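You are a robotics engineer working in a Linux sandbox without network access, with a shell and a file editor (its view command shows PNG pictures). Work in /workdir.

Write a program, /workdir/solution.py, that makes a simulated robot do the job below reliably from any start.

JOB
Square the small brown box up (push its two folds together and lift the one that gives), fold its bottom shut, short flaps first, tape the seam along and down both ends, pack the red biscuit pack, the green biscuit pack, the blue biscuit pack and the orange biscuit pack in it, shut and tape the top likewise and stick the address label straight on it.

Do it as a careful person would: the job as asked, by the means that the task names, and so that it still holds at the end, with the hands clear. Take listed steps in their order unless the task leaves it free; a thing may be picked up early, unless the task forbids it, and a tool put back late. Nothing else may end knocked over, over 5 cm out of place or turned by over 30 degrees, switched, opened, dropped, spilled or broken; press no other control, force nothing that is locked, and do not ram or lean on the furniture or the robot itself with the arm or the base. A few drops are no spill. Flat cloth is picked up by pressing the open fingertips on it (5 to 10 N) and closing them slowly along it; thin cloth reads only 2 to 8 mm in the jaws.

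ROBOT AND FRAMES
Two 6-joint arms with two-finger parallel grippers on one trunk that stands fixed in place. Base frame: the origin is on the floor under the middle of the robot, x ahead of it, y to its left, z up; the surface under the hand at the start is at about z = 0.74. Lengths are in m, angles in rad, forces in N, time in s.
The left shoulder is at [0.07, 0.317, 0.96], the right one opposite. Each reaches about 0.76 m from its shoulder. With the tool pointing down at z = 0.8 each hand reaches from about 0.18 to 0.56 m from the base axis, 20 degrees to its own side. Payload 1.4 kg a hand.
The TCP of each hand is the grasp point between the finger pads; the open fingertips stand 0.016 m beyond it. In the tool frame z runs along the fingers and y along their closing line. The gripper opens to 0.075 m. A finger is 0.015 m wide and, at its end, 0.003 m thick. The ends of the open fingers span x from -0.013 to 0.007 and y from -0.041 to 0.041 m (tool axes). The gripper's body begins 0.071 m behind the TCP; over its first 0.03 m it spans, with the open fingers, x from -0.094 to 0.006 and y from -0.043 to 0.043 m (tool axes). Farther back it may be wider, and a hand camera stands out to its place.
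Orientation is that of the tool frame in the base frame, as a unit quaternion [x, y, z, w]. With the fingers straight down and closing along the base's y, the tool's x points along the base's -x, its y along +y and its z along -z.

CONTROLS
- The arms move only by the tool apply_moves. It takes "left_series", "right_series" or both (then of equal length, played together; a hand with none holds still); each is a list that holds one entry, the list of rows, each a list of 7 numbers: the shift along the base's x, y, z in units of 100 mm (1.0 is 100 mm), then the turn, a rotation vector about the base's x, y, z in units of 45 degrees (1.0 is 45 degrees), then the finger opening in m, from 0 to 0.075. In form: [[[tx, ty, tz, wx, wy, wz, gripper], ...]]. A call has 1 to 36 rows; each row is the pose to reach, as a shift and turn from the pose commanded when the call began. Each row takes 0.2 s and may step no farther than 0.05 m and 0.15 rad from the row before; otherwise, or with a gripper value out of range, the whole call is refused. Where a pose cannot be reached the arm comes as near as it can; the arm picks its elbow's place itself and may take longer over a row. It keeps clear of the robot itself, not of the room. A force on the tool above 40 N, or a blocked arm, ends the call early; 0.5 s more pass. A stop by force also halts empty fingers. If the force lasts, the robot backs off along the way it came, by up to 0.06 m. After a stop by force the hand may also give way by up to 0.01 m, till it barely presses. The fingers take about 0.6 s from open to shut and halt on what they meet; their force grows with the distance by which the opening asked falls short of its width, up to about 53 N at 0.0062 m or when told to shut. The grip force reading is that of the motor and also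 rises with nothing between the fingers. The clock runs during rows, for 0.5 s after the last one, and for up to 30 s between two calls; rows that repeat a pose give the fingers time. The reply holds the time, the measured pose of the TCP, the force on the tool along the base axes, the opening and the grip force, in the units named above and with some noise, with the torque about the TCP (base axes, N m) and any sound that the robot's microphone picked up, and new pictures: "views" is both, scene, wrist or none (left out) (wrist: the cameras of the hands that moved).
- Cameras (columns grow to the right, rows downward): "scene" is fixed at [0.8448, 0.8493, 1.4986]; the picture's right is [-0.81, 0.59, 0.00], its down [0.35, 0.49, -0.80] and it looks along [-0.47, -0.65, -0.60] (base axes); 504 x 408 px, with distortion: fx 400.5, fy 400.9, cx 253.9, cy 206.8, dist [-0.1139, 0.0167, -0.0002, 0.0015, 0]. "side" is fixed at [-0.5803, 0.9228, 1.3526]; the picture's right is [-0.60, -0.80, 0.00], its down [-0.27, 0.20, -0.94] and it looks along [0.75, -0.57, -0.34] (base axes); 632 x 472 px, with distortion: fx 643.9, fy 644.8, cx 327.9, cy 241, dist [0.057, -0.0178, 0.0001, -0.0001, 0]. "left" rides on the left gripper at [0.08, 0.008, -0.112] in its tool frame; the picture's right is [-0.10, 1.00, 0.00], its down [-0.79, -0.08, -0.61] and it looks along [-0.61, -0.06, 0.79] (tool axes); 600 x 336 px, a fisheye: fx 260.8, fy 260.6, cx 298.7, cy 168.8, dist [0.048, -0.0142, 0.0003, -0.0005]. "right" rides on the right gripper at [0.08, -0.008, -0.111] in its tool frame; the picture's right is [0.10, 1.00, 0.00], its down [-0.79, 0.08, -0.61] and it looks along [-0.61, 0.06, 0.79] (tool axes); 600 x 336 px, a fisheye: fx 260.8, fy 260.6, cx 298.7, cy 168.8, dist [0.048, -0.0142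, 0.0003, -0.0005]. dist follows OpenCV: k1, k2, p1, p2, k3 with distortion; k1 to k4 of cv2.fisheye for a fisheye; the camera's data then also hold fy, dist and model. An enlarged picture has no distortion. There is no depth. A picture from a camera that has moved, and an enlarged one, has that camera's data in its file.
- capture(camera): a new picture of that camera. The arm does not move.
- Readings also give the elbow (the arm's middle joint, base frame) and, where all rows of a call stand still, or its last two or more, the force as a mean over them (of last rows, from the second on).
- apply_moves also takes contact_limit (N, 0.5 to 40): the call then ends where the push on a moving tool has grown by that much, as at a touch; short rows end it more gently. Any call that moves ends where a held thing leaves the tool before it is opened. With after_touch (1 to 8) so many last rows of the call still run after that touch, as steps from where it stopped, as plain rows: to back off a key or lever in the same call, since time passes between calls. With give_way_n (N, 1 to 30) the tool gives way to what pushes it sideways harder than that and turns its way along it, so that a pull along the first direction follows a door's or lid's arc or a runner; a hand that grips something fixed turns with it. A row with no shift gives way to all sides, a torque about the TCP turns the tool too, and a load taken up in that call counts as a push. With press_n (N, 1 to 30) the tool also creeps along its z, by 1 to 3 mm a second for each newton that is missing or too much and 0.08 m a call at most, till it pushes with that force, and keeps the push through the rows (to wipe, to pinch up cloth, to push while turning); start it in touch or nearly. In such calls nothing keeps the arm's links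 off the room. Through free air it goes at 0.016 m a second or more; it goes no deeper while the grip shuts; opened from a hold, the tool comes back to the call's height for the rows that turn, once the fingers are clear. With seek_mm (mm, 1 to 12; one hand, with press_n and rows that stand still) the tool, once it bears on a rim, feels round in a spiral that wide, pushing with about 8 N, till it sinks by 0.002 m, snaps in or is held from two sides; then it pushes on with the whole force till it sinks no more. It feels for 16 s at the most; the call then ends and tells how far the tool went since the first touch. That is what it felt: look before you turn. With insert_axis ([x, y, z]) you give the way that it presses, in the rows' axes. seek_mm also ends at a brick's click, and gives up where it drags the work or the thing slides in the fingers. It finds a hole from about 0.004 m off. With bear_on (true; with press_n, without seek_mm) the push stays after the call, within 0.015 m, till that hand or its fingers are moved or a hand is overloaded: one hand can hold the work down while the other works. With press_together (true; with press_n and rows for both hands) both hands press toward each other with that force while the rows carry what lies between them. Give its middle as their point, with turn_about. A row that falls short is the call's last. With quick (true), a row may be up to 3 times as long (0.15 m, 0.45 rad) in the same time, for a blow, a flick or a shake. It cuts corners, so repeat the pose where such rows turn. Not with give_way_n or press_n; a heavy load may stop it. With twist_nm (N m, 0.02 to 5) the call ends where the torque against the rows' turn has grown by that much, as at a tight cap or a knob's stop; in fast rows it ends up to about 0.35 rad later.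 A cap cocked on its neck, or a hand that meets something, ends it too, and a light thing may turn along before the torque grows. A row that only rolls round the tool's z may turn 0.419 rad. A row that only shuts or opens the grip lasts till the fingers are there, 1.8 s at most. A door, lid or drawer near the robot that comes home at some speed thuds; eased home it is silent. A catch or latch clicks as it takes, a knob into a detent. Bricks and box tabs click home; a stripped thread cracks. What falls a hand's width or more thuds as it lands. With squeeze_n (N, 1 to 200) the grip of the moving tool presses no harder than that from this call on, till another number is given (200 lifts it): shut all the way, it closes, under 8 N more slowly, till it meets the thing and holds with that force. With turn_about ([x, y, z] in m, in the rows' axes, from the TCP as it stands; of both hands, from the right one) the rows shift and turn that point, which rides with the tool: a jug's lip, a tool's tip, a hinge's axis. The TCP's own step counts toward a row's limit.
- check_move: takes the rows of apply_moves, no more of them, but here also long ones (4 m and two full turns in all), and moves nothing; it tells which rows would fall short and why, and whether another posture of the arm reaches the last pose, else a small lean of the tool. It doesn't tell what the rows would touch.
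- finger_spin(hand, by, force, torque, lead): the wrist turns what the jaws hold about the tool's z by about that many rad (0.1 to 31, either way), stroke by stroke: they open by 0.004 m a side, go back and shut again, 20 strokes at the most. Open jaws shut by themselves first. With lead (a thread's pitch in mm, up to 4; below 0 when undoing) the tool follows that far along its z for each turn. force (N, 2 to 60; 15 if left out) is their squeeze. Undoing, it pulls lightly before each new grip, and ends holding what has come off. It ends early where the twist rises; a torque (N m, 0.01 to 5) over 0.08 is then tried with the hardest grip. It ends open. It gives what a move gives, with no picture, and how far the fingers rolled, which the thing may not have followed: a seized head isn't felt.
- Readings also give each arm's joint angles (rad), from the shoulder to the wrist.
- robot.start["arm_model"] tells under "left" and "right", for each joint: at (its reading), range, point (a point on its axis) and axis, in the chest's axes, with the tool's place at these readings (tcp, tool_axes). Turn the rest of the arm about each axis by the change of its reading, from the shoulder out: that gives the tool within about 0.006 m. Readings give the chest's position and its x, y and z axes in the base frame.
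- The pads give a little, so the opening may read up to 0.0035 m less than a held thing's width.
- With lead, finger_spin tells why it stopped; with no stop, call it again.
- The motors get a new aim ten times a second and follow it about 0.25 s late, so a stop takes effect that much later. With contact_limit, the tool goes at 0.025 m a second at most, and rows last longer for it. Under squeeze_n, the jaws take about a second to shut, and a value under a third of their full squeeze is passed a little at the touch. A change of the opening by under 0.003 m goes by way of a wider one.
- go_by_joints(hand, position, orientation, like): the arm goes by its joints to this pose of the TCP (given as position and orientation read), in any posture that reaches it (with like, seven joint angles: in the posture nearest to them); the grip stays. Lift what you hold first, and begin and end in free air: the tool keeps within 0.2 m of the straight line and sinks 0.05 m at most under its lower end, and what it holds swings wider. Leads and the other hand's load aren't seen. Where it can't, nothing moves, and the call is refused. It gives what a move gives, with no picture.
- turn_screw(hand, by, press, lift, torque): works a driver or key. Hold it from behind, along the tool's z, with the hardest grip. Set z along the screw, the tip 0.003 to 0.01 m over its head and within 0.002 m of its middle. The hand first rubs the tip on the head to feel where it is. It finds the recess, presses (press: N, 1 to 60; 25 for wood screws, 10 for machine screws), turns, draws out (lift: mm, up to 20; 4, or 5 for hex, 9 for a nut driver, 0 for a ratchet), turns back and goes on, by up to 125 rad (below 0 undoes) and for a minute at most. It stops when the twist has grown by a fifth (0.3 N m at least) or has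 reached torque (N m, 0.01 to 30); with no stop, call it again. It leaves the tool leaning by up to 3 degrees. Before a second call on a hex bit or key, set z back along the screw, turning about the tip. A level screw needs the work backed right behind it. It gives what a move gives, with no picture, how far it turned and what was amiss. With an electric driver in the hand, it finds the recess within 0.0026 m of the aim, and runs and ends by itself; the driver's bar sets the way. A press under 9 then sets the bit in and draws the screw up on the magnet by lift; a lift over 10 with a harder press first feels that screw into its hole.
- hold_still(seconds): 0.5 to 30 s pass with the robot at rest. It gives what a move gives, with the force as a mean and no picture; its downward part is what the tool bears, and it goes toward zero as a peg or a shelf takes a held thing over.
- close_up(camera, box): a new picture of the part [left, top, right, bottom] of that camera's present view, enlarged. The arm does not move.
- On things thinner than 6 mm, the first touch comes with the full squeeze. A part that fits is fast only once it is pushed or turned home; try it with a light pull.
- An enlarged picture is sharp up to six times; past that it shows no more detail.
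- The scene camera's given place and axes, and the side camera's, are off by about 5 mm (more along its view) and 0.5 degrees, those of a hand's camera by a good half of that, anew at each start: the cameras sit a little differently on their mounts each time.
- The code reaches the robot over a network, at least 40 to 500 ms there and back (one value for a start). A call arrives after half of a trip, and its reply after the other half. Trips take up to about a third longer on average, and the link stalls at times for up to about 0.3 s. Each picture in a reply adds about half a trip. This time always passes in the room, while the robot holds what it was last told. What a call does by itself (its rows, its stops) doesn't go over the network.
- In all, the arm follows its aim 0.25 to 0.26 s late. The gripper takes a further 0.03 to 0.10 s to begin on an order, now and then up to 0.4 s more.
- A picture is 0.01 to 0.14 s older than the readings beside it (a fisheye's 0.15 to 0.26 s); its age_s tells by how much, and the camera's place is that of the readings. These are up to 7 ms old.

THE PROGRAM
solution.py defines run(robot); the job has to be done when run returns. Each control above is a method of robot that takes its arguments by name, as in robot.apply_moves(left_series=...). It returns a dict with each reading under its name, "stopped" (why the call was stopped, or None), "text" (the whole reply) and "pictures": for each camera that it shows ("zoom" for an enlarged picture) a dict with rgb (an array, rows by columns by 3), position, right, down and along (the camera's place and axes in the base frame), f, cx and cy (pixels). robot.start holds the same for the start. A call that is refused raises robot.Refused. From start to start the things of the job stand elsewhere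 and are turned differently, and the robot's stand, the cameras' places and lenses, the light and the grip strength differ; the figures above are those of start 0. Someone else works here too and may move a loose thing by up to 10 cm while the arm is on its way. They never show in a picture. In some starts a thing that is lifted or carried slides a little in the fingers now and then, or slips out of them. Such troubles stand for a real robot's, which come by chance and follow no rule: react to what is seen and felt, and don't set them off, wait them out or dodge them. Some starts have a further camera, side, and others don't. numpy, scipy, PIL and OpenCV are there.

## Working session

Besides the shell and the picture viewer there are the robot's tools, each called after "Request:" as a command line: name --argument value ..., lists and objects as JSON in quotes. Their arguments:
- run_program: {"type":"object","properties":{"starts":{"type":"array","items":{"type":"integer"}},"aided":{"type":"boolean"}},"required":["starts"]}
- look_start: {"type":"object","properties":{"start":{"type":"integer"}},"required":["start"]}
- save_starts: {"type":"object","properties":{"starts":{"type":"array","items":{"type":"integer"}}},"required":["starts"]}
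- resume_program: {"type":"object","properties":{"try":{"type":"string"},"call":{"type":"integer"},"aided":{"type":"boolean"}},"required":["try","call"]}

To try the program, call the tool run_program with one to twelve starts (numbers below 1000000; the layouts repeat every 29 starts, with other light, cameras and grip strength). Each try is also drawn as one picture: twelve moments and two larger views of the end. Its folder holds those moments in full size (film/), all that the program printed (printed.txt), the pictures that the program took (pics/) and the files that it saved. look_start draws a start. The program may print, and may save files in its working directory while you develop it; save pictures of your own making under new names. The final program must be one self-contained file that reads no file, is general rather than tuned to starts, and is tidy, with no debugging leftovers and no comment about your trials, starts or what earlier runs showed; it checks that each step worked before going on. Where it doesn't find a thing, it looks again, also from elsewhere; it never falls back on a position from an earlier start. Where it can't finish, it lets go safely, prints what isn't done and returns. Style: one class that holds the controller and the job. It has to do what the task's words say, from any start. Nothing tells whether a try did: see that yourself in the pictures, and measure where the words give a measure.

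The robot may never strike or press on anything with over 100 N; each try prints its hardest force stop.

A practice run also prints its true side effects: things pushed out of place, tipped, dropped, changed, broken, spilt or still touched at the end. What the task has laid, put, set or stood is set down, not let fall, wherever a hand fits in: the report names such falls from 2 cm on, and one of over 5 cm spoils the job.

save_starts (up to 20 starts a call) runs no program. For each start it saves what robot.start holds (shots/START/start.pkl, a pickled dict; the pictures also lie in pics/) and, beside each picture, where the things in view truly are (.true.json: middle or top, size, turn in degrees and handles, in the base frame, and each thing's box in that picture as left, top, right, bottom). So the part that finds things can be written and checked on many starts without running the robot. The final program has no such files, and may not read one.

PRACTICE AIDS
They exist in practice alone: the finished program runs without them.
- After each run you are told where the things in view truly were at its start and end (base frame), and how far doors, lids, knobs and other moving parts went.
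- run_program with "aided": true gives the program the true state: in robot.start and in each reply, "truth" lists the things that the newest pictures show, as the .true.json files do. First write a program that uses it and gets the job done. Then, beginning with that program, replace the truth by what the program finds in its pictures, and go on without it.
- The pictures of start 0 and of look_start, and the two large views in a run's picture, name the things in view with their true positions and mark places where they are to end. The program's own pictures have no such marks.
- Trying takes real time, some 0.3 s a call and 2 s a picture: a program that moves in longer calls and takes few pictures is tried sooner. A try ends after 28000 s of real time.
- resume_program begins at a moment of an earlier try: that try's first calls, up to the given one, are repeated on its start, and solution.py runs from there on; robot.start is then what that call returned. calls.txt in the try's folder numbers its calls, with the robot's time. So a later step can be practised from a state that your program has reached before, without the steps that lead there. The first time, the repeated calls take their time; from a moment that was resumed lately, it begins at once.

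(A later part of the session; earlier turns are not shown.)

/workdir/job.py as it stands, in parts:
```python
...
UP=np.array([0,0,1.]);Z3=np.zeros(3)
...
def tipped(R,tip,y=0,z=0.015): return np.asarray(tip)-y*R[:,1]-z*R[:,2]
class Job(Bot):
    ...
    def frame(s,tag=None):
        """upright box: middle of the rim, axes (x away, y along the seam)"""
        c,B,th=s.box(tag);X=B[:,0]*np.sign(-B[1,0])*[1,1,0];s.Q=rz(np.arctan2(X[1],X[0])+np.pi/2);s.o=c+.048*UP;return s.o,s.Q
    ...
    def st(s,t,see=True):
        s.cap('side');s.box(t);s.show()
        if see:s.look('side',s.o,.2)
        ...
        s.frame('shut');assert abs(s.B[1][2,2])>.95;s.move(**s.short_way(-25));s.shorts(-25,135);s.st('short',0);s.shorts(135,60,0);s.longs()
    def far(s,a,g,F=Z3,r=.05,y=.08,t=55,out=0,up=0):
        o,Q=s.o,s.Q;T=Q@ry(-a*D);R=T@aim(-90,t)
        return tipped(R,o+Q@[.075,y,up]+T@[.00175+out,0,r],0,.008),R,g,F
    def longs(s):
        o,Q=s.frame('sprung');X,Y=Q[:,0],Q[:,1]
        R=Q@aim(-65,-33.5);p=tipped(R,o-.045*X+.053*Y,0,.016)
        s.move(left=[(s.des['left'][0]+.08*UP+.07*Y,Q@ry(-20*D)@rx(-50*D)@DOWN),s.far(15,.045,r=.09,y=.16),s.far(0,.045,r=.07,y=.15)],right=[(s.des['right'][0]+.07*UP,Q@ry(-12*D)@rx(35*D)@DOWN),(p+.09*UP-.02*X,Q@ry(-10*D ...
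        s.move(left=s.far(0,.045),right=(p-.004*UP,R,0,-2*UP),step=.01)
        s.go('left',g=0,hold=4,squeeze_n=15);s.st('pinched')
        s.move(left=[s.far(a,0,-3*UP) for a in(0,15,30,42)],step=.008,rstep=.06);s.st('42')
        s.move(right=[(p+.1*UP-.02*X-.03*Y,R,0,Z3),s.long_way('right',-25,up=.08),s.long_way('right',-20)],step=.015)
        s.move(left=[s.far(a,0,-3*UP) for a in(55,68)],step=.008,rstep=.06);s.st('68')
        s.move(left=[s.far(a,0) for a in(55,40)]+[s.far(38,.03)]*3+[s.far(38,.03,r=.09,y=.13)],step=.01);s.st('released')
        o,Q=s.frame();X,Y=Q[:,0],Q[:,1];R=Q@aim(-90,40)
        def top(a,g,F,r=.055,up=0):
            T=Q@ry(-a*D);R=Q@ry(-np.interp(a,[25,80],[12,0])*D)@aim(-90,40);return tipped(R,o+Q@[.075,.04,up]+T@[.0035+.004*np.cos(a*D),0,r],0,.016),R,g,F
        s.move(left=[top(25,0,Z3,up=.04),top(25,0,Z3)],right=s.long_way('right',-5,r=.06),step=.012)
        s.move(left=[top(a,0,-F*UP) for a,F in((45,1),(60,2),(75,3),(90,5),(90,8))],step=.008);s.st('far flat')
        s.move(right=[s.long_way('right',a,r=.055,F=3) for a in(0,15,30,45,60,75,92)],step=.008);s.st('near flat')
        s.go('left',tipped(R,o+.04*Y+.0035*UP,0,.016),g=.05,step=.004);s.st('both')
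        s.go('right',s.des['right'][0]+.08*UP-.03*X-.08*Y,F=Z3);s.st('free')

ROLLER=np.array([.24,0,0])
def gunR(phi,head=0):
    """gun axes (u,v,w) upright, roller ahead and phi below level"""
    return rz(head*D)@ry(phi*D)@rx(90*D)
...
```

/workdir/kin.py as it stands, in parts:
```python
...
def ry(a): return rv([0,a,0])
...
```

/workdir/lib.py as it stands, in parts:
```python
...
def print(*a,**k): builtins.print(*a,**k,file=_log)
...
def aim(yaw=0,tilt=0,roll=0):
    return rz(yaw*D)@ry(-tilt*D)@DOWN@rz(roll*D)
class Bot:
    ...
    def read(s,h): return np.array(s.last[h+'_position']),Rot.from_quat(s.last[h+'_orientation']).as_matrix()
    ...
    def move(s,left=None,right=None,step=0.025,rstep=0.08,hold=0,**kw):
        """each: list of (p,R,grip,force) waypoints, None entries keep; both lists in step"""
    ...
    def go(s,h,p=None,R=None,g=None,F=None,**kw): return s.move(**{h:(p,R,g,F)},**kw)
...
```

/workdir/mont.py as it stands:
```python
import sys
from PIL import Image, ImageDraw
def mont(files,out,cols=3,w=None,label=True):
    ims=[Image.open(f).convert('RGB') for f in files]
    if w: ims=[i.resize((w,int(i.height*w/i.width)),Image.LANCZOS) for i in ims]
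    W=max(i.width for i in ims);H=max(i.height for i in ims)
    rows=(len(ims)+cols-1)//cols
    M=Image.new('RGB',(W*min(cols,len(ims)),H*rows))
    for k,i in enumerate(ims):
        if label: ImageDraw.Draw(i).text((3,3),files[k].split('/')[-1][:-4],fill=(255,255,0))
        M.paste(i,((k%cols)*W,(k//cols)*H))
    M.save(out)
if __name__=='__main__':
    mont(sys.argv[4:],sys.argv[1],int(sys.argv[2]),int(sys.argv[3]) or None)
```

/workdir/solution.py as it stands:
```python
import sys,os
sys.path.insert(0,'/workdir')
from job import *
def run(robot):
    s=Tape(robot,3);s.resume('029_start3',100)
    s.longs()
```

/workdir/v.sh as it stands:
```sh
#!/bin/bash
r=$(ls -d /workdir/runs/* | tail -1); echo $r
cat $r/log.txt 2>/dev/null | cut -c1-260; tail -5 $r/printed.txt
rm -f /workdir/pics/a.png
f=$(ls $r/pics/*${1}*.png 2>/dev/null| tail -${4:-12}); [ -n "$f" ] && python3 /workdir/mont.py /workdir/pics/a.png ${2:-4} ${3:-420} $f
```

View /workdir/pics/a.png

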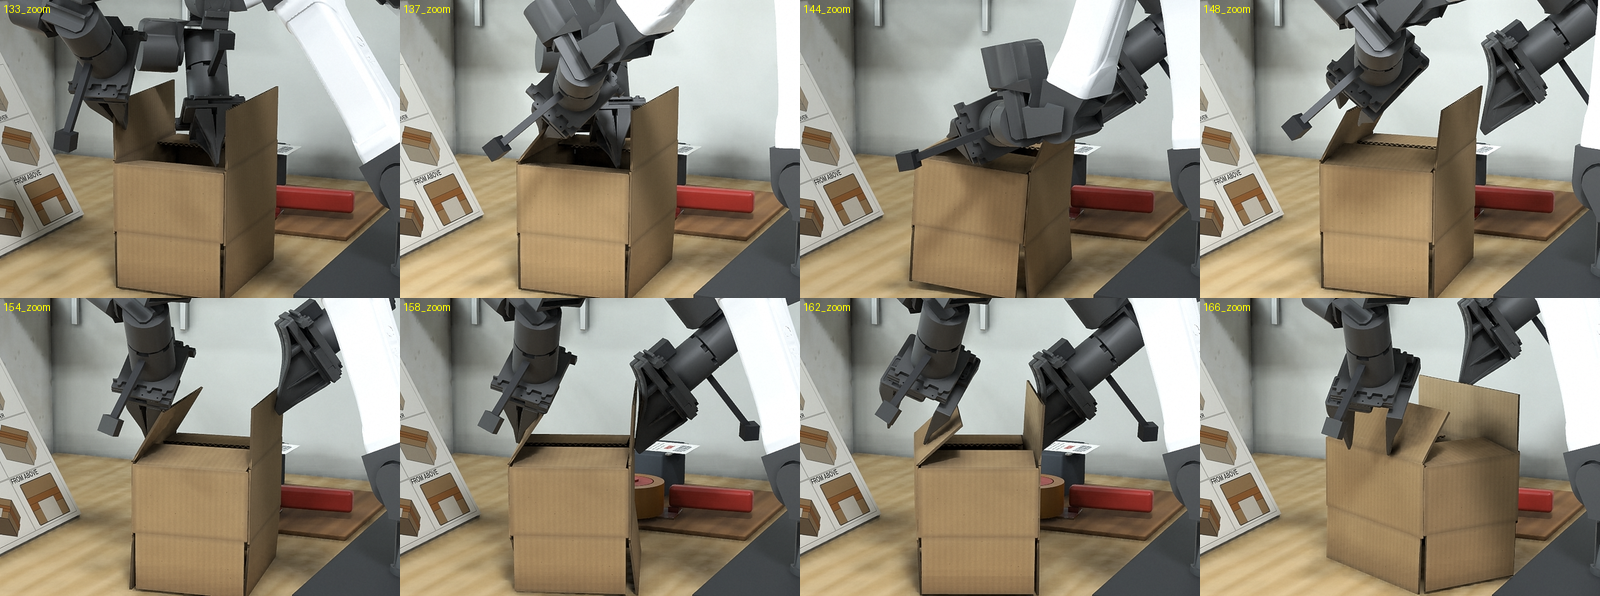

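```bash
cd /workdir
python3 - <<'E'
s=open('job.py').read()
s=s.replace("r=.05,y=.08,t=55,out=0","r=.05,y=.086,t=69,out=0")
a=s.index("        s.move(left=[s.far(a,0,-3*UP) for a in(0,15,30,42)]");b=s.index("ROLLER=")
s=s[:a]+'''        s.move(left=[s.far(a,0,-3*UP) for a in(0,15,30,47)],step=.008,rstep=.06);s.st('47',0)
        def near(a,F=0,r=.06,up=0):
            T=Q@ry(a*D);R=Q@aim(30,np.interp(a,[0,90],[60,40]))
            return tipped(R,o+Q@[-.075,.03,up]+T@[-.0035-.002*np.cos(a*D),0,r],0,.016),R,0,F*T[:,0]
        s.move(right=[(p+.1*UP-.02*X-.03*Y,R,0,Z3),near(-25,up=.06),near(-20)],step=.015)
        s.move(left=[s.far(a,0,-3*UP) for a in(55,63)],step=.008,rstep=.06);s.st('63')
        for A in((0,10,20,30),(45,60,75,90)):
            s.move(left=[s.far(63,0,-3*UP-2.5*np.cos(a*D)*X*(a>0)) for a in A],right=[near(a,3.5*(a>0)) for a in A],step=.008);s.st(f'near {A[-1]}')
        s.go('right',F=-8*UP)
        s.move(left=[s.far(a,0) for a in(55,40)]+[s.far(38,.03)]*3+[s.far(38,.03,r=.08,y=.14)],step=.01);s.st('released')
        o,Q=s.frame();X,Y=Q[:,0],Q[:,1];R=Q@aim(-90,40)
        def top(a,g,F,r=.06,up=0):
            T=Q@ry(-a*D);R=Q@ry(-np.interp(a,[25,80],[12,0])*D)@aim(-90,40);return tipped(R,o+Q@[.075,.07,up]+T@[.0035+.004*np.cos(a*D),0,r],0,.016),R,g,-F*T[:,0]
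        s.move(left=[top(15,0,0,up=.04),top(15,0,0)],step=.012)
        s.move(left=[top(a,0,F) for a,F in((30,1),(45,2),(60,3),(75,3.5),(90,4),(90,7))],step=.008);s.st('far flat')
        s.go('left',tipped(R,o+.07*Y+.0035*UP,0,.016),g=.035,step=.004);s.st('both')
        s.go('right',s.des['right'][0]+.08*UP-.03*X-.08*Y,F=Z3);s.st('free')

'''+s[b:]
open('job.py','w').write(s)
E
python3 mock.py 3
```

```text
mock ok, time 43
```

Request:
resume_program --try "029_start3" --call 100 --aided true

```text
start 3: the program ran to its end; ended at 171 s after 44 calls; force stops 0; side effects: order carton back bottom is still touched; picture: runs/036_start3/film.png
truly, at the start (base frame, m): small brown box middle [0.419, 0.136, 0.742], turned -91.0 degrees; red biscuit pack middle [0.389, 0.399, 0.767], turned 106.0 degrees; small brown box inside top [0.376, 0.136, 0.818], turned -91.0 degrees; green biscuit pack middle [0.478, 0.433, 0.767], turned 109.0 degrees; blue biscuit pack middle [0.338, 0.533, 0.767], turned 112.0 degrees; orange biscuit pack middle [0.427, 0.567, 0.767], turned 115.0 degrees; address label middle [0.5, -0.435, 0.823], turned -90.0 degrees; small brown box back bottom flap middle [0.331, -0.014, 0.751], turned to 0.0 degrees (shut 90.0, open 0.0); small brown box front bottom flap middle [0.332, 0.136, 0.742], turned to 0.1 degrees (shut 90.0, open 0.0); small brown box left bottom flap middle [0.336, 0.171, 0.748], turned to 0.0 degrees (shut 90.0, open 0.0); small brown box back wall middle [0.417, -0.014, 0.751], turned to 178.0 degrees (shut 90.0, open 0.0); small brown box left wall middle [0.419, 0.171, 0.748], turned to 2.0 degrees (shut 90.0, open 0.0); small brown box back top flap middle [0.504, -0.015, 0.751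], turned to 0.0 degrees (shut 90.0, open 0.0); small brown box front top flap middle [0.505, 0.135, 0.742], turned to 0.1 degrees (shut 90.0, open 0.0); small brown box left top flap middle [0.501, 0.17, 0.748], turned to 0.0 degrees (shut 90.0, open 0.0); pack board middle [0.408, 0.483, 0.744], turned 21.0 degrees
truly, at the end (base frame, m): small brown box middle [0.364, 0.015, 0.864], turned -77.0 degrees; red biscuit pack middle [0.389, 0.399, 0.767], turned 106.0 degrees; small brown box inside top [0.438, 0.032, 0.906], turned -77.0 degrees; green biscuit pack middle [0.478, 0.433, 0.767], turned 109.0 degrees; blue biscuit pack middle [0.338, 0.533, 0.767], turned 112.0 degrees; orange biscuit pack middle [0.427, 0.567, 0.767], turned 115.0 degrees; address label middle [0.5, -0.435, 0.823], turned -90.0 degrees; small brown box left bottom flap middle [0.422, 0.105, 0.908], turned to 90.0 degrees (shut 90.0, open 0.0); small brown box front bottom flap middle [0.393, 0.022, 0.935], turned to 52.7 degrees (shut 90.0, open 0.0); small brown box left wall middle [0.413, 0.142, 0.864], turned to 90.7 degrees (shut 90.0, open 0.0); small brown box back bottom flap middle [0.476, 0.043, 0.912], turned to 90.3 degrees (shut 90.0, open 0.0); small brown box back wall middle [0.513, 0.051, 0.864], turned to 89.3 degrees (shut 90.0, open 0.0); small brown box right bottom flap middle [0.454, -0.039, 0.908], turned to 90.0 degrees (shut 90.0, open 0.0); small brown box left top flap middle [0.414, 0.142, 0.781], turned to 1.2 degrees (shut 90.0, open 0.0); small brown box right wall middle [0.463, -0.076, 0.864], turned to 90.7 degrees (shut 90.0, open 0.0); small brown box back top flap middle [0.515, 0.052, 0.778], turned to -2.7 degrees (shut 90.0, open 0.0)
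truly, parts that move: small brown box back bottom flap turns from 90 (shut) to 0 (open) degrees: 0 at the start, -1.3 to 90.3 on the way, 90.3 at the end; small brown box front bottom flap turns from 90 (shut) to 0 (open) degrees: 0.1 at the start, 0.1 to 90.3 on the way, 52.7 at the end; small brown box left bottom flap turns from 90 (shut) to 0 (open) degrees: 0 at the start, 0 to 102 on the way, 90 at the end; small brown box back wall turns from 90 (shut) to 0 (open) degrees: 178 at the start, 89.3 to 178 on the way, 89.3 at the end; small brown box left wall turns from 90 (shut) to 0 (open) degrees: 2 at the start, 2 to 90.7 on the way, 90.7 at the end; small brown box back top flap turns from 90 (shut) to 0 (open) degrees: 0 at the start, -2.7 to 2.8 on the way, -2.7 at the end; small brown box front top flap turns from 90 (shut) to 0 (open) degrees: 0.1 at the start, -5 to 2.8 on the way, -1.7 at the end; small brown box left top flap turns from 90 (shut) to 0 (open) degrees: 0 at the start, 0 to 1.3 on the way, 1.2 at the end
```

```bash
cd /workdir && ./v.sh zoom 4 400 8
```

```text
/workdir/runs/036_start3
[101] sprung: c=[0.426 0.034 0.864] X=[ 0.04 -1.   -0.  ] Z=[-0. -0.  1.] th=87.7 Bb=0 Fb=0 Lb=68 Lt=1 Rb=71 Rt=0
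[106] pinched: c=[0.427 0.034 0.864] X=[ 0.04 -1.   -0.  ] Z=[ 0. -0.  1.] th=87.6 Bb=-1 Fb=0 Ft=1 Lb=101 Lt=1 Rb=91
[106]  L p=[0.499 0.13  0.961] dp=[ 0 -1 -4] dr=[0.3 0.7 0.3] F=[4.9, 2.4, -1.1] w=0.0032 
[106]  R p=[0.38  0.077 0.92 ] dp=[-3  0 -1] dr=[0.5 0.2 0.9] F=[0.6, 2.4, 4.5] w=0.0 
[111] 47: c=[0.425 0.038 0.864] X=[ 0.07 -1.   -0.  ] Z=[ 0. -0.  1.] th=87.9 Bb=43 Fb=0 Ft=3 Lb=102 Lt=1 Rb=94
[111]  L p=[0.463 0.134 0.948] dp=[ 3  4 -1] dr=[0.4 1.3 1.5] F=[7.8, -0.2, 2.6] w=0.004 
[111]  R p=[0.379 0.077 0.919] dp=[-4  0 -2] dr=[0.7 0.6 1. ] F=[-0.8, 0.4, 3.7] w=0.0 
[116] 63: c=[0.422 0.036 0.864] X=[ 0.08 -1.   -0.  ] Z=[ 0. -0.  1.] th=87.4 Bb=61 Bt=1 Fb=0 Ft=2 Lb=86 Lt=1 Rb=89
[116]  L p=[0.451 0.131 0.934] dp=[ 0  2 -4] dr=[0.1 1.  0.5] F=[1.2, 1.6, 7.4] w=0.0032 
[116]  R p=[0.31  0.054 0.972] dp=[-2  1 -3] dr=[-0.6  0.2  0.9] F=[-0.4, 0.9, 3.4] w=0.0 
[120] near 30: c=[0.439 0.043 0.864] X=[ 0.15 -0.99 -0.  ] Z=[ 0. -0.  1.] th=87.6 Bb=62 Bt=3 Fb=8 Ft=-4 Lb=87 Lt=1 Rb=89
[120]  L p=[0.46  0.138 0.933] dp=[ 8  9 -4] dr=[0.9 0.  4. ] F=[4.6, 1.0, 5.1] w=0.0034 
[120]  R p=[0.352 0.055 0.978] dp=[-13   0   2] dr=[-1.1  1.   2. ] F=[-13.6, -7.8, 3.5] w=0.0 
[124] near 90: c=[0.45  0.047 0.864] X=[ 0.2  -0.98 -0.  ] Z=[ 0. -0.  1.] th=88.4 Bb=64 Fb=44 Ft=-5 Lb=88 Lt=1 Rb=89
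[124]  L p=[0.466 0.145 0.933] dp=[15 16 -5] dr=[ 1.8 -1.1  5.9] F=[4.9, 2.5, 4.2] w=0.0036 
[124]  R p=[0.383 0.065 0.954] dp=[-18   7  26] dr=[1.8 0.8 3.1] F=[-13.4, -8.7, 11.8] w=0.0 
[129] released: c=[0.451 0.044 0.864] X=[ 0.19 -0.98 -0.  ] Z=[ 0. -0.  1.] th=88.0 Bb=36 Fb=84 Ft=-4 Lb=90 Lt=1 Rb=89
[129]  L p=[0.447 0.182 0.98 ] dp=[1 0 2] dr=[ 0.3 -0.3  0.1] F=[-0.3, -3.0, -3.2] w=0.0298 
[129]  R p=[0.393 0.066 0.937] dp=[-8  7  9] dr=[1.  1.4 2.2] F=[-2.5, -0.3, 10.7] w=0.0 
[135] far flat: c=[0.45  0.043 0.864] X=[ 0.19 -0.98 -0.  ] Z=[-0. -0.  1.] th=88.0 Bb=90 Fb=90 Ft=-3 Lb=90 Lt=1 Rb=90
[135]  L p=[0.456 0.126 0.929] dp=[5 0 1] dr=[ 0.1 -0.8  0.6] F=[1.3, 1.8, 10.3] w=0.0 
[135]  R p=[0.392 0.065 0.933] dp=[-9  7  5] dr=[0.8 1.9 2.3] F=[-2.0, 0.2, 9.1] w=0.0 
[139] both: c=[0.448 0.043 0.864] X=[ 0.18 -0.98 -0.  ] Z=[-0. -0.  1.] th=88.0 Bb=90 Fb=90 Ft=-2 Lb=90 Lt=1 Rb=90
[139]  L p=[0.464 0.131 0.932] dp=[28  8  4] dr=[-0.7 -3.6  5.2] F=[13.5, 0.6, 6.5] w=0.0344 
[139]  R p=[0.391 0.065 0.933] dp=[-11   7   6] dr=[0.4 1.8 2.8] F=[-5.5, -0.9, 10.2] w=0.0 
[143] free: c=[0.438 0.033 0.864] X=[ 0.22 -0.97 -0.  ] Z=[ 0. -0.  1.] th=90.7 Bb=90 Bt=-3 Fb=53 Lb=90 Lt=1 Rb=90
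[143]  L p=[0.452 0.124 0.931] dp=[16  1  3] dr=[ 0.2 -3.4  2.1] F=[6.6, -0.6, 7.0] w=0.0352 
[143]  R p=[ 0.382 -0.027  1.006] dp=[-4 -1 -2] dr=[-0.3  0.2  0.4] F=[1.2, 4.1, 0.9] w=0.0 
```

View /workdir/pics/a.png

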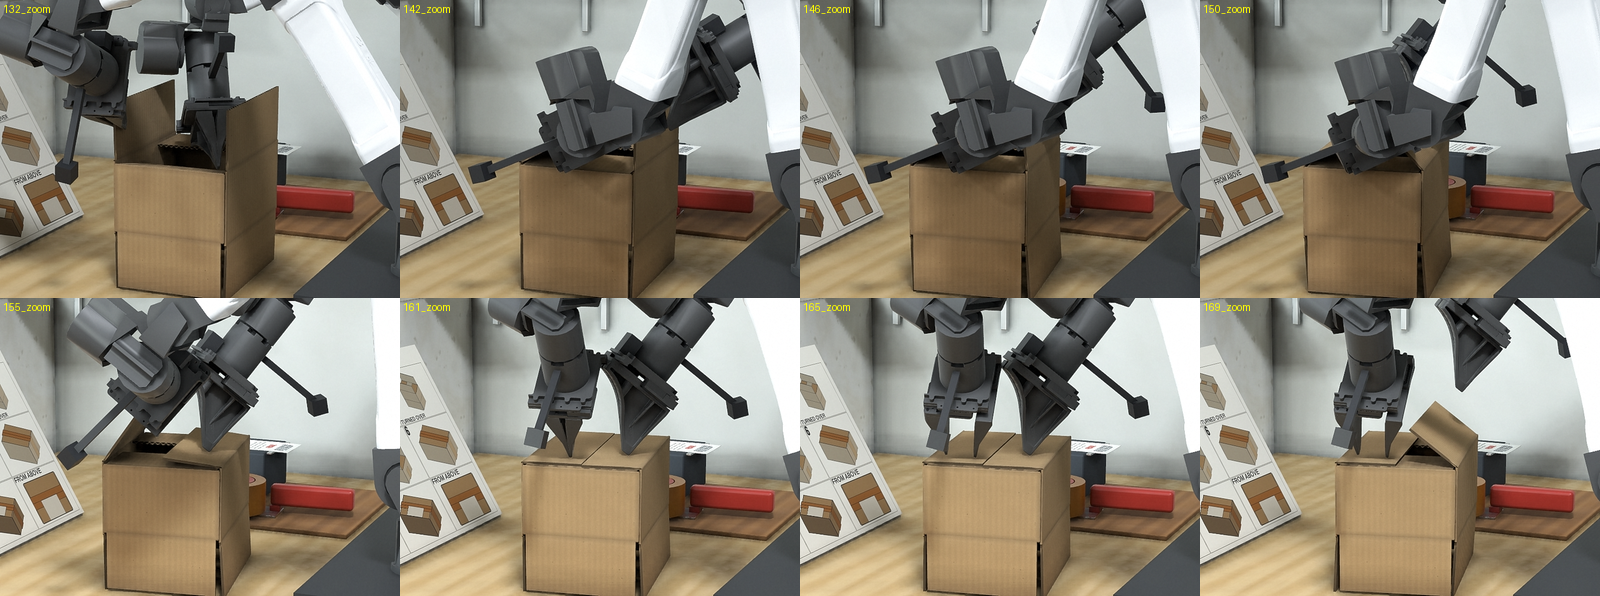

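```bash
cd /workdir
ls pics | head -80; for r in runs/00*_* runs/023* runs/024*; do echo $r $(ls $r/pics 2>/dev/null | grep -c zoom.png); done
```

```text
a.png
b.png
m_scene.png
runs/002_start0 10
runs/003_start8 3
runs/004_start8 4
runs/005_start1 8
runs/006_start1 0
runs/006_start3 0
runs/007_start1 0
runs/008_start1 0
runs/009_start1 12
runs/023_start3 10
runs/024_start3 12
```

```bash
cd /workdir && python3 mont.py pics/a.png 3 560 $(ls runs/003_start8/pics/*zoom.png runs/004_start8/pics/*zoom.png) $(ls runs/023_start3/pics/*zoom.png | sed -n '3p;8p'); python3 mont.py pics/b.png 4 400 $(ls runs/002_start0/pics/*zoom.png)
```

```text
(no output)
```

View /workdir/pics/a.png

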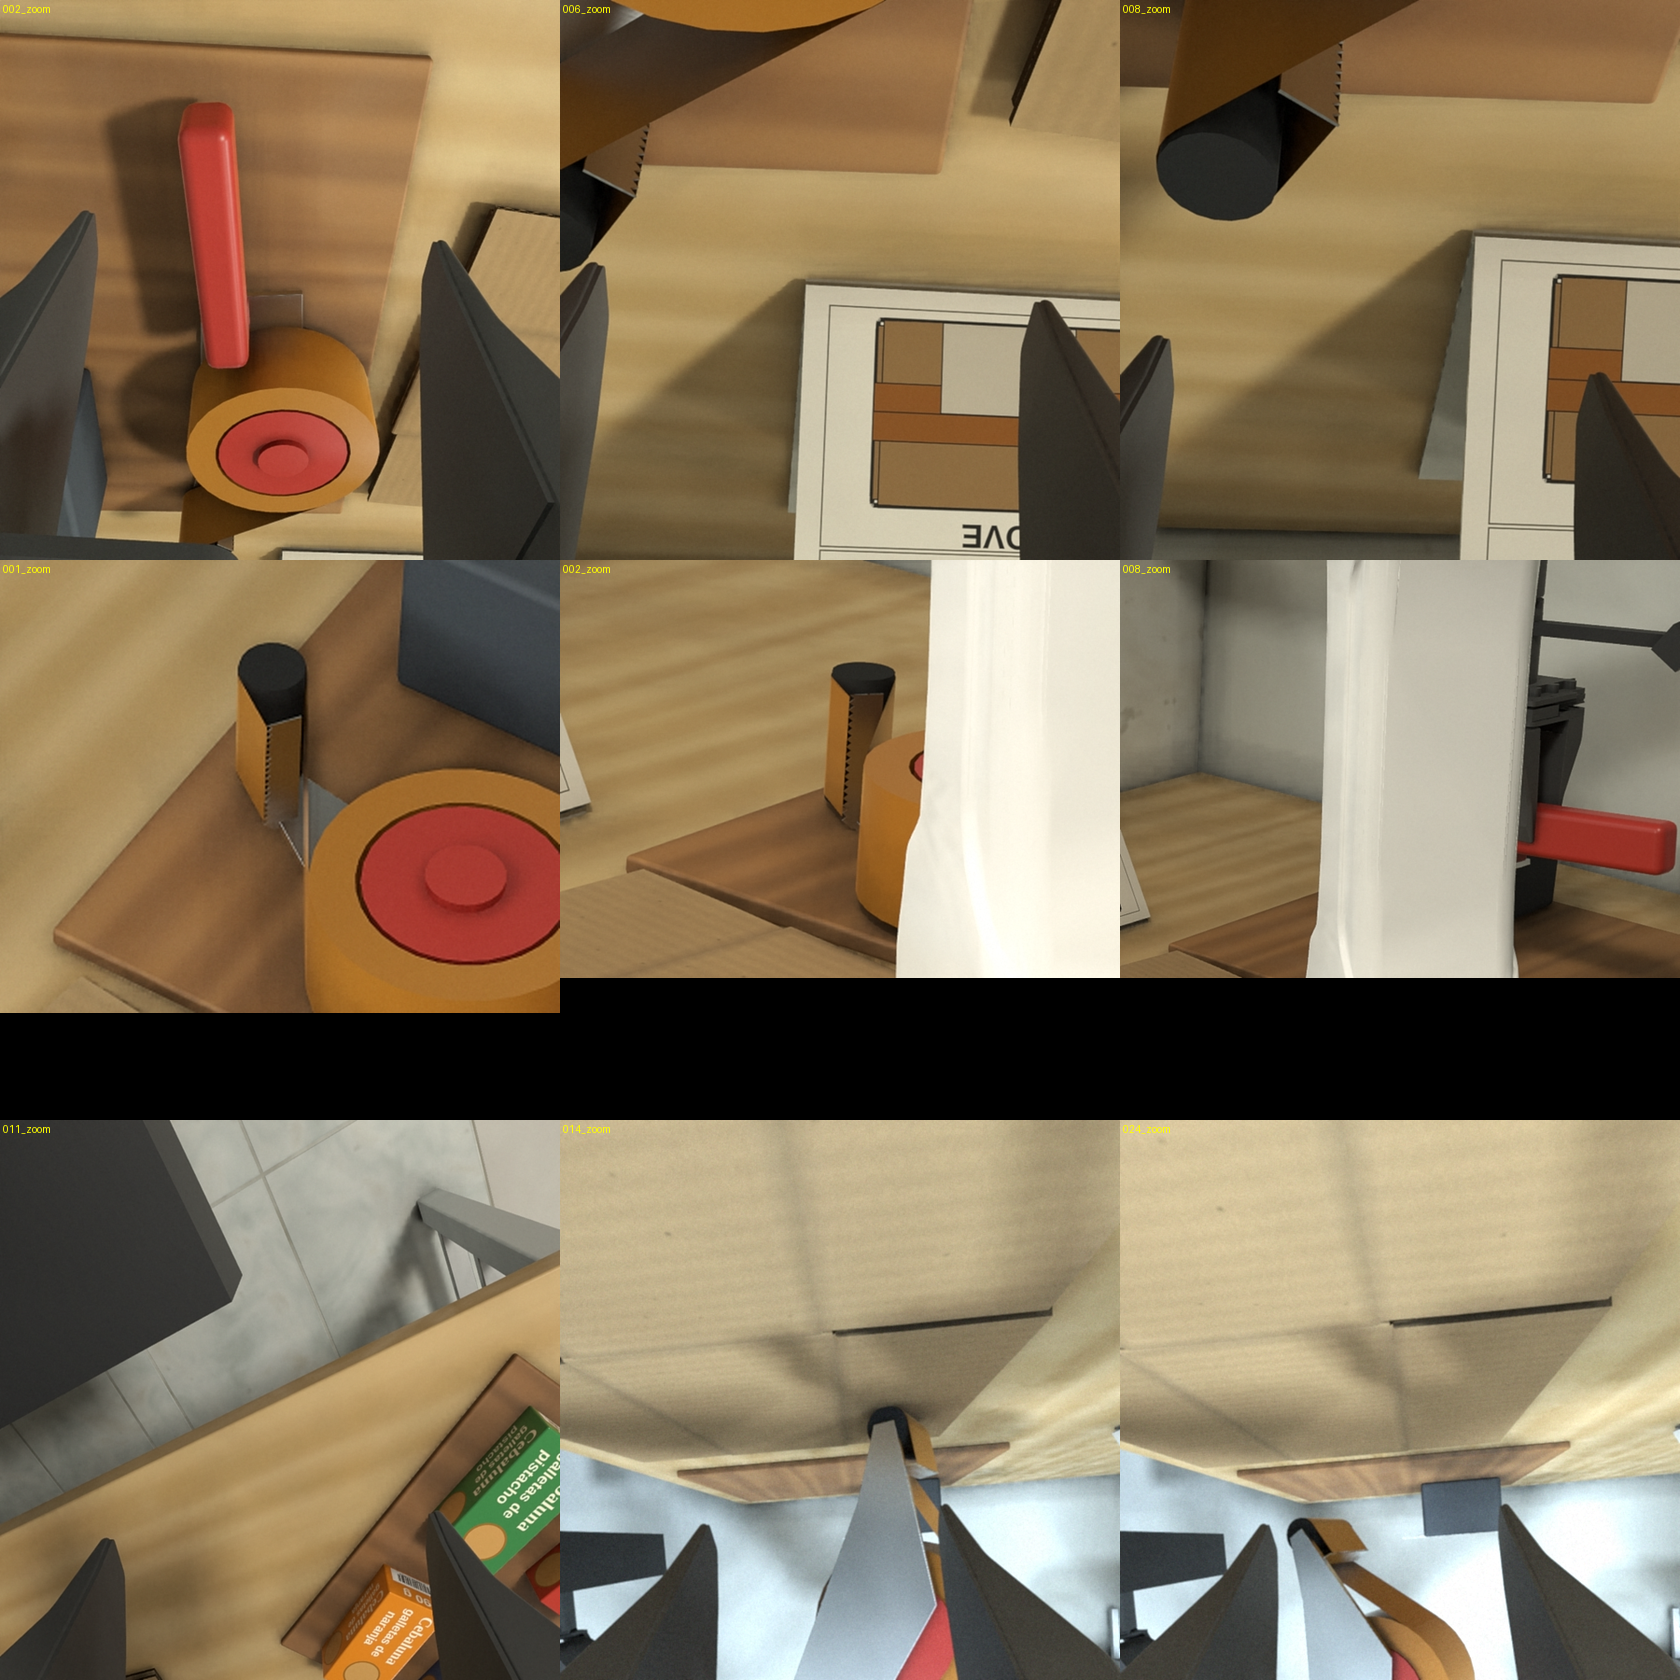

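View /workdir/pics/b.png

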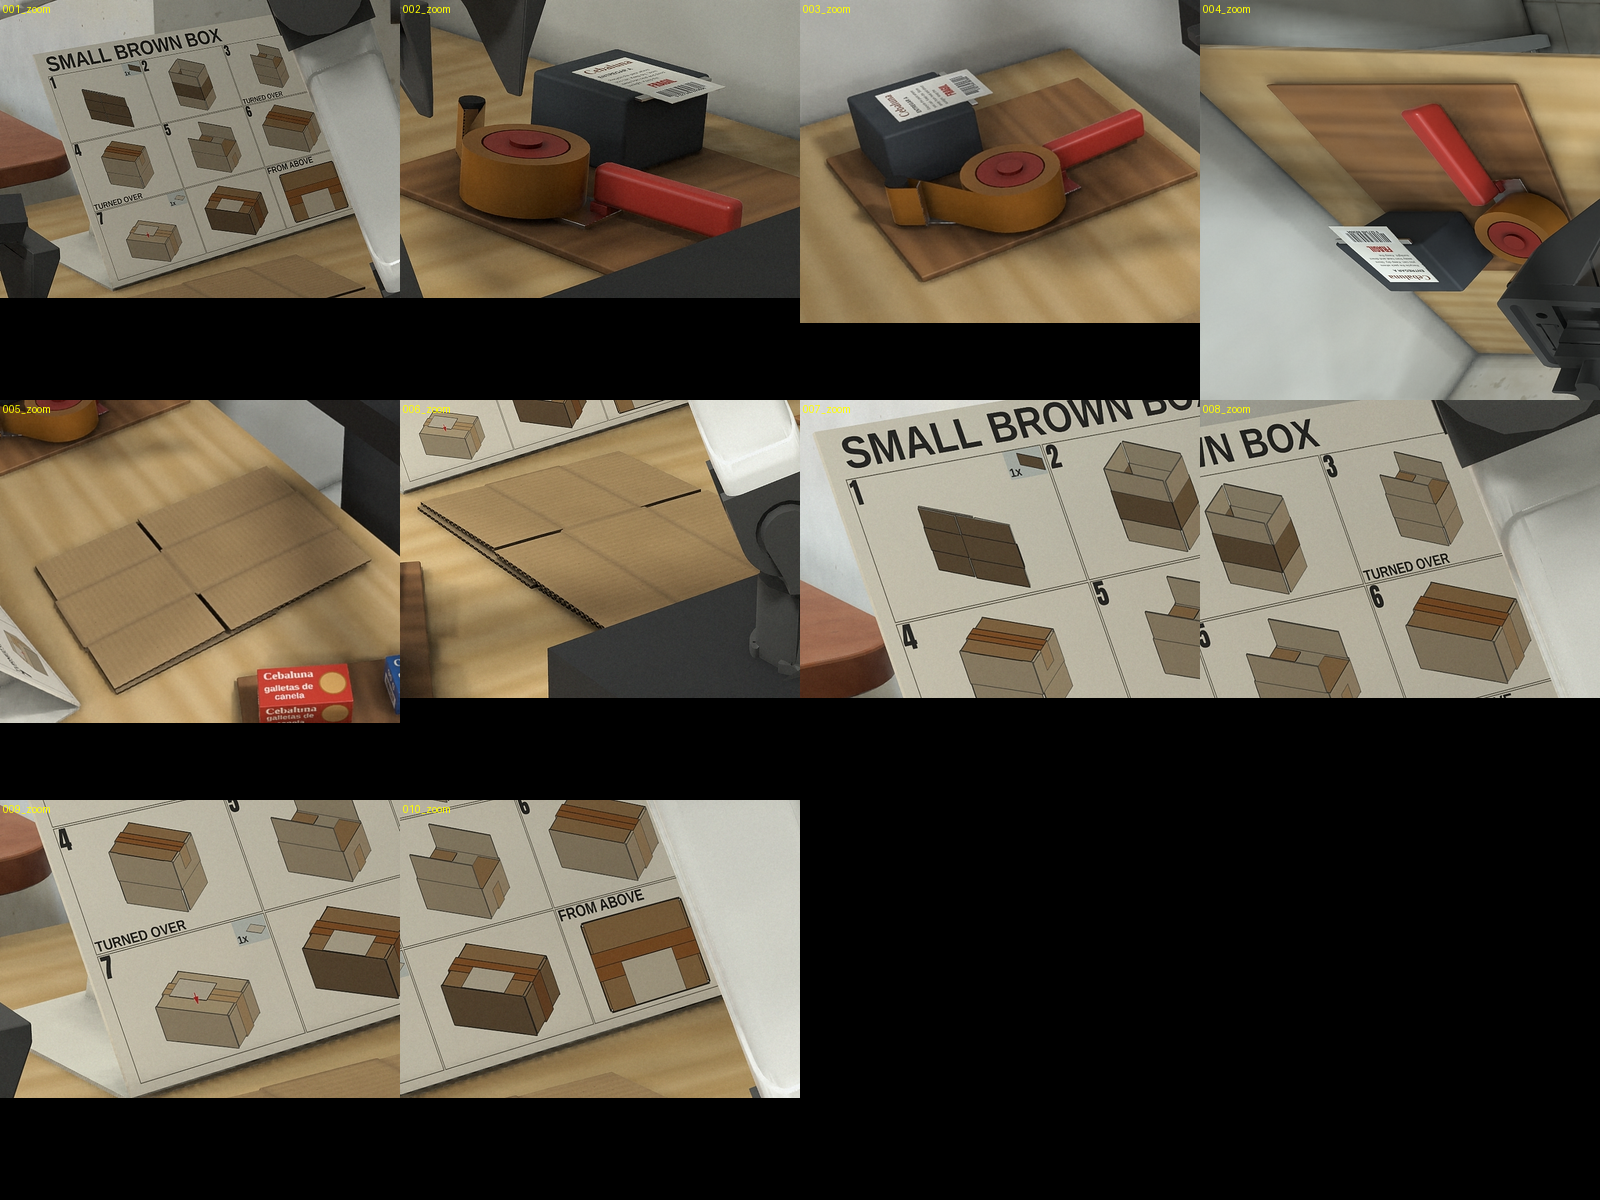

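```bash
cd /workdir && cat > reach2.py <<'E'
import sys,os,itertools;sys.path.insert(0,'/workdir');os.chdir('/tmp')
from job import *
from builtins import print
KEY=[(-.012,-.05,95),(-.012,0,88),(.01,.016,75),(.227,.016,55),(.239,0,42),(.239,-.05,42),(.245,-.05,65)]
def marg(h,G,g,c,head,rim):
    d=-rz(head*D)[:,0];o=[];near=9
    for s_,z,phi in KEY:
        P=np.r_[c,rim+z]+d*(s_-.1135);Rg=gunR(phi*D,head*D);p=P+Rg@(g-ROLLER);R=Rg@G;q,m=ik(h,p,R);o.append(m)
        near=min(near,fk(h,q,True)[5][0],(P+Rg@([-.07,0,0]-ROLLER))[0])
    return np.array(o),near
for name,h,GG in(('A normal','right',[(b,aim(0,b)) for b in(0,12,25,38,50)]),('B reversed','right',[(b,aim(180,b)) for b in(-30,-15,0,15,30)])):
  for x,y in((.40,.03),(.45,.03),(.5,.03),(.45,-.02)):
    res=[]
    for (b,G),head in itertools.product(GG,range(-120,121,10)):
        m=[marg(h,G,np.array([.045,0,0]),(x,y),head,r) for r in(.912,.843)];mm=np.minimum(m[0][0],m[1][0])
        res.append((mm.min(),b,head,mm.round(2),round(m[0][1],2)))
    res.sort(key=lambda r:-r[0])
    for r in res[:3]:print(name,x,y,*r[1:])
    if name[0]=='B':
        for hd in(-90,-80,-70,-60):print('     ',*max((r for r in res if r[2]==hd),key=lambda r:r[0])[1:])
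E
python3 reach2.py
```

```text
A normal 0.4 0.03 0 -50 [-0.55 -0.45 -0.45 -0.41 -0.43 -0.53 -0.51] 0.01
A normal 0.4 0.03 0 120 [-0.46 -0.36 -0.36 -0.49 -0.52 -0.62 -0.61] 0.03
A normal 0.4 0.03 0 -40 [-0.47 -0.37 -0.37 -0.49 -0.52 -0.62 -0.61] -0.01
A normal 0.45 0.03 0 120 [-0.35 -0.25 -0.25 -0.28 -0.31 -0.4  -0.39] 0.08
A normal 0.45 0.03 0 -60 [-0.43 -0.33 -0.32 -0.23 -0.25 -0.35 -0.33] 0.07
A normal 0.45 0.03 0 -50 [-0.35 -0.25 -0.25 -0.3  -0.33 -0.43 -0.42] 0.06
A normal 0.5 0.03 0 120 [-0.23 -0.14 -0.13 -0.09 -0.12 -0.2  -0.19] 0.13
A normal 0.5 0.03 0 -60 [-0.23 -0.14 -0.13 -0.12 -0.14 -0.23 -0.22] 0.12
A normal 0.5 0.03 0 110 [-0.15 -0.07 -0.07 -0.16 -0.2  -0.29 -0.28] 0.15
A normal 0.45 -0.02 0 70 [-0.18 -0.1  -0.13 -0.17 -0.1   0.02  0.05] 0.1
A normal 0.45 -0.02 0 80 [-0.23 -0.14 -0.17 -0.22 -0.17 -0.03 -0.03] 0.12
A normal 0.45 -0.02 0 90 [-0.29 -0.2  -0.21 -0.28 -0.23 -0.1  -0.11] 0.14
B reversed 0.4 0.03 -30 -10 [-0.71 -0.61 -0.62 -0.53 -0.56 -0.66 -0.63] -0.05
B reversed 0.4 0.03 -30 0 [-0.62 -0.52 -0.53 -0.63 -0.66 -0.76 -0.73] -0.05
B reversed 0.4 0.03 15 -40 [-0.78 -0.68 -0.62 -0.59 -0.61 -0.7  -0.69] -0.01
      15 -90 [-1.51 -1.5  -1.22 -0.27 -0.27 -0.37 -0.35] 0.09
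      0 -80 [-1.42 -1.43 -1.37 -0.34 -0.34 -0.44 -0.41] 0.07
      0 -70 [-1.24 -1.23 -1.19 -0.38 -0.39 -0.49 -0.46] 0.05
      0 -60 [-1.11 -1.05 -1.04 -0.44 -0.44 -0.54 -0.52] 0.02
B reversed 0.45 0.03 -30 -20 [-0.64 -0.53 -0.53 -0.51 -0.53 -0.64 -0.61] 0.01
B reversed 0.45 0.03 0 -40 [-0.63 -0.52 -0.53 -0.54 -0.57 -0.66 -0.65] 0.04
B reversed 0.45 0.03 -15 -30 [-0.67 -0.56 -0.57 -0.57 -0.59 -0.69 -0.67] 0.03
      0 -90 [-1.22 -1.2  -1.1  -0.23 -0.23 -0.33 -0.3 ] 0.14
      0 -80 [-1.08 -1.03 -0.96 -0.27 -0.28 -0.37 -0.35] 0.12
      0 -70 [-0.95 -0.87 -0.83 -0.32 -0.33 -0.43 -0.41] 0.1
      0 -60 [-0.83 -0.74 -0.72 -0.38 -0.4  -0.5  -0.48] 0.07
B reversed 0.5 0.03 0 -50 [-0.5  -0.39 -0.39 -0.37 -0.4  -0.5  -0.49] 0.11
B reversed 0.5 0.03 -30 -30 [-0.53 -0.43 -0.43 -0.42 -0.45 -0.56 -0.54] 0.07
B reversed 0.5 0.03 0 120 [-0.44 -0.34 -0.34 -0.43 -0.46 -0.57 -0.55] 0.13
      0 -90 [-0.93 -0.84 -0.76 -0.13 -0.14 -0.23 -0.2 ] 0.19
      0 -80 [-0.81 -0.71 -0.65 -0.18 -0.19 -0.28 -0.26] 0.17
      0 -70 [-0.69 -0.59 -0.55 -0.23 -0.25 -0.34 -0.32] 0.15
      0 -60 [-0.59 -0.49 -0.47 -0.3  -0.32 -0.42 -0.4 ] 0.12
B reversed 0.45 -0.02 0 70 [-0.44 -0.34 -0.38 -0.03  0.07  0.07  0.12] 0.1
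B reversed 0.45 -0.02 0 80 [-0.48 -0.38 -0.42  0.02  0.11  0.11  0.15] 0.12
B reversed 0.45 -0.02 0 90 [-0.53 -0.43 -0.47 -0.03  0.04  0.11  0.15] 0.14
      0 -90 [-0.03 -0.03 -1.23 -0.41 -0.41 -0.51 -0.49] 0.14
      0 -80 [-0.03 -0.03 -1.06 -0.46 -0.47 -0.57 -0.54] 0.12
      0 -70 [-0.99 -0.92 -0.92 -0.53 -0.54 -0.64 -0.61] 0.1
      0 -60 [-0.88 -0.78 -0.8  -0.61 -0.62 -0.72 -0.7 ] 0.07
```

```bash
cd /workdir && cat reach.py | head -40; cat > /tmp/a.py <<'E'
import sys,os;sys.path.insert(0,'/workdir');os.chdir('/tmp')
from job import *
from builtins import print
KEY=[(-.012,-.05,95),(-.012,0,88),(.01,.016,75),(.227,.016,55),(.239,0,42),(.239,-.05,42),(.245,-.05,65)]
for rim in(.912,.843):
 for head in(-45,):
  d=-rz(head*D)[:,0]
  for s_,z,phi in KEY:
    P=np.r_[.45,.03,rim+z]+d*(s_-.1135);Rg=gunR(phi*D,head*D);p=P+Rg@(np.array([.045,0,0])-ROLLER);R=Rg@aim(180,0);q,m=ik('right',p,R);print(rim,head,p.round(2),(q/D).round(),round(m,2))
E
python3 /tmp/a.py
```

```text
import sys,os;os.chdir('/tmp');sys.path.insert(0,'/workdir')
from job import *
import builtins;pr=builtins.print
def rng(h,G,p,hd):
    ok=[]
    for phi in range(10,135,5):
        R=gunR(phi,hd);q,m=ik(h,p+R@(G[0]-ROLLER),R@G[1])
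        if m>.1:ok.append(phi)
    return f'{ok[0]:3d}-{ok[-1]:3d}' if ok else '   -   '
for top in(.9155,.8435):
  pr('top',top)
  for name,G,hds in(('norm25',(np.array([.045,0,0]),aim(0,25)),(10,25,40)),('norm0',(np.array([.05,0,0]),aim(0,0)),(10,25,40)),('rev0',(np.array([.05,0,0]),aim(180,0)),(-90,-60,-30,0)),('rev-20',(np.array([.05,0,0]),ry(-20*D)@aim(180,0)),(-90,-60,-30,0))):
    for hd in hds:
      for c in((.38,0),(.46,0),(.54,0)):
        e=rz(hd*D)[:,0];o=np.r_[c,top]
        pr(name,hd,c,' | '.join(rng('right',G,o+a*e+z*UP,hd) for a,z in((.126,-.05),(.115,.012),(0,.012),(-.115,.012),(-.126,-.05))))
0.912 -45 [ 0.34 -0.06  0.87] [  18.   54.  153. -117.   19.  -88.] -0.51
0.912 -45 [ 0.34 -0.06  0.92] [  18.   37.  157. -104.   19.  -88.] -0.29
0.912 -45 [ 0.33 -0.04  0.93] [  23.   31.  160. -102.   24.  -89.] -0.24
0.912 -45 [0.17 0.11 0.93] [ 75.  32. 157. -99.  75. -89.] -0.19
0.912 -45 [0.17 0.12 0.91] [  77.   38.  154. -103.   78.  -89.] -0.25
0.912 -45 [0.17 0.12 0.86] [  77.   55.  150. -114.   78.  -89.] -0.46
0.912 -45 [0.16 0.13 0.87] [  78.   54.  149. -113.   79.  -89.] -0.44
0.843 -45 [ 0.34 -0.06  0.8 ] [  18.   74.  142. -127.   19.  -88.] -0.67
0.843 -45 [ 0.34 -0.06  0.85] [  18.   60.  150. -121.   19.  -88.] -0.57
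0.843 -45 [ 0.33 -0.04  0.86] [  23.   56.  154. -121.   24.  -89.] -0.57
0.843 -45 [0.17 0.11 0.86] [  75.   56.  151. -116.   75.  -89.] -0.5
0.843 -45 [0.17 0.12 0.85] [  77.   60.  147. -118.   78.  -89.] -0.52
0.843 -45 [0.17 0.12 0.8 ] [  77.   74.  140. -123.   78.  -89.] -0.62
0.843 -45 [0.16 0.13 0.8 ] [  78.   73.  139. -122.   79.  -89.] -0.6
```

```bash
cd /workdir && sed -i 's/gunR(phi\*D,head\*D)/gunR(phi,head)/' reach2.py && python3 reach2.py
```

```text
A normal 0.4 0.03 25 10 [-0.26 -0.13  0.07 -0.12 -0.05 -0.14 -0.2 ] 0.05
A normal 0.4 0.03 38 0 [-0.12 -0.05 -0.07 -0.36 -0.31 -0.31 -0.44] 0.04
A normal 0.4 0.03 25 0 [-0.21 -0.19 -0.17 -0.32 -0.21 -0.21 -0.44] 0.04
A normal 0.45 0.03 25 0 [-0.23 -0.14 -0.12 -0.25 -0.14 -0.14 -0.35] 0.09
A normal 0.45 0.03 12 10 [-0.36 -0.24 -0.09 -0.15 -0.04 -0.16 -0.26] 0.1
A normal 0.45 0.03 25 -10 [-0.4  -0.36 -0.31 -0.39 -0.25 -0.25 -0.52] 0.1
A normal 0.5 0.03 25 -10 [-0.36 -0.33 -0.28 -0.33 -0.19 -0.19 -0.46] 0.15
A normal 0.5 0.03 12 0 [-0.48 -0.43 -0.33 -0.28 -0.12 -0.12 -0.41] 0.14
A normal 0.5 0.03 25 -20 [-0.56 -0.51 -0.43 -0.45 -0.29 -0.29 -0.59] 0.17
A normal 0.45 -0.02 25 0 [-0.23 -0.1   0.02 -0.16 -0.08 -0.11 -0.24] 0.09
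A normal 0.45 -0.02 25 -10 [-0.25 -0.23 -0.21 -0.34 -0.22 -0.22 -0.46] 0.1
A normal 0.45 -0.02 12 0 [-0.33 -0.29 -0.23 -0.26 -0.12 -0.46 -0.38] 0.09
B reversed 0.4 0.03 -15 -30 [0.81 0.9  1.   0.86 0.77 0.64 0.73] 0.04
B reversed 0.4 0.03 -15 -40 [0.98 1.05 0.94 0.79 0.63 0.63 0.89] 0.05
B reversed 0.4 0.03 -30 -30 [0.71 0.61 0.97 0.84 0.61 0.61 0.99] 0.03
      15 -90 [-0.42 -0.1  -0.01  0.14 -0.21 -0.22  0.29] 0.22
      0 -80 [ 0.37  0.53  0.72  0.19 -0.14 -0.06  0.39] 0.18
      0 -70 [0.43 0.55 0.68 0.5  0.33 0.42 0.52] 0.14
      0 -60 [0.44 0.61 0.66 0.64 0.58 0.58 0.62] 0.1
B reversed 0.45 0.03 -15 -40 [0.95 1.05 1.11 0.91 0.75 0.75 0.98] 0.1
B reversed 0.45 0.03 -15 -50 [1.05 1.12 1.06 0.75 0.61 0.61 0.84] 0.12
B reversed 0.45 0.03 -15 -30 [0.77 0.82 1.07 0.88 0.81 0.61 0.77] 0.09
      15 -90 [-0.27 -0.    0.1  -0.02 -0.35 -0.35  0.14] 0.27
      15 -80 [-0.18  0.08  0.16  0.42  0.11  0.12  0.36] 0.23
      0 -70 [0.46 0.7  0.74 0.51 0.24 0.33 0.62] 0.19
      0 -60 [0.49 0.71 0.74 0.74 0.67 0.66 0.65] 0.15
B reversed 0.5 0.03 -15 -40 [0.81 0.72 1.01 1.03 0.86 0.77 0.98] 0.15
B reversed 0.5 0.03 -15 -50 [1.11 0.97 1.11 0.8  0.71 0.71 0.94] 0.17
B reversed 0.5 0.03 0 -60 [0.56 0.75 0.78 0.84 0.67 0.7  0.69] 0.2
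      15 -90 [-0.15  0.09  0.19 -0.21 -0.53 -0.53 -0.05] 0.31
      15 -80 [-0.07  0.15  0.23  0.25 -0.05 -0.04  0.41] 0.28
      0 -70 [0.51 0.73 0.77 0.36 0.11 0.2  0.62] 0.24
      0 -60 [0.56 0.75 0.78 0.84 0.67 0.7  0.69] 0.2
B reversed 0.45 -0.02 -15 -40 [0.84 0.93 1.01 0.91 0.76 0.67 0.78] 0.1
B reversed 0.45 -0.02 -15 -50 [1.   1.05 0.95 0.78 0.62 0.62 0.87] 0.12
B reversed 0.45 -0.02 -30 -40 [0.72 0.61 0.94 0.83 0.6  0.6  0.97] 0.1
      0 -90 [ 0.39  0.55  0.72  0.07 -0.26 -0.18  0.36] 0.27
      0 -80 [0.43 0.57 0.71 0.49 0.21 0.3  0.51] 0.23
      0 -70 [0.44 0.62 0.69 0.63 0.56 0.56 0.65] 0.19
      -15 -60 [0.84 0.94 0.93 0.64 0.51 0.51 0.72] 0.15
```

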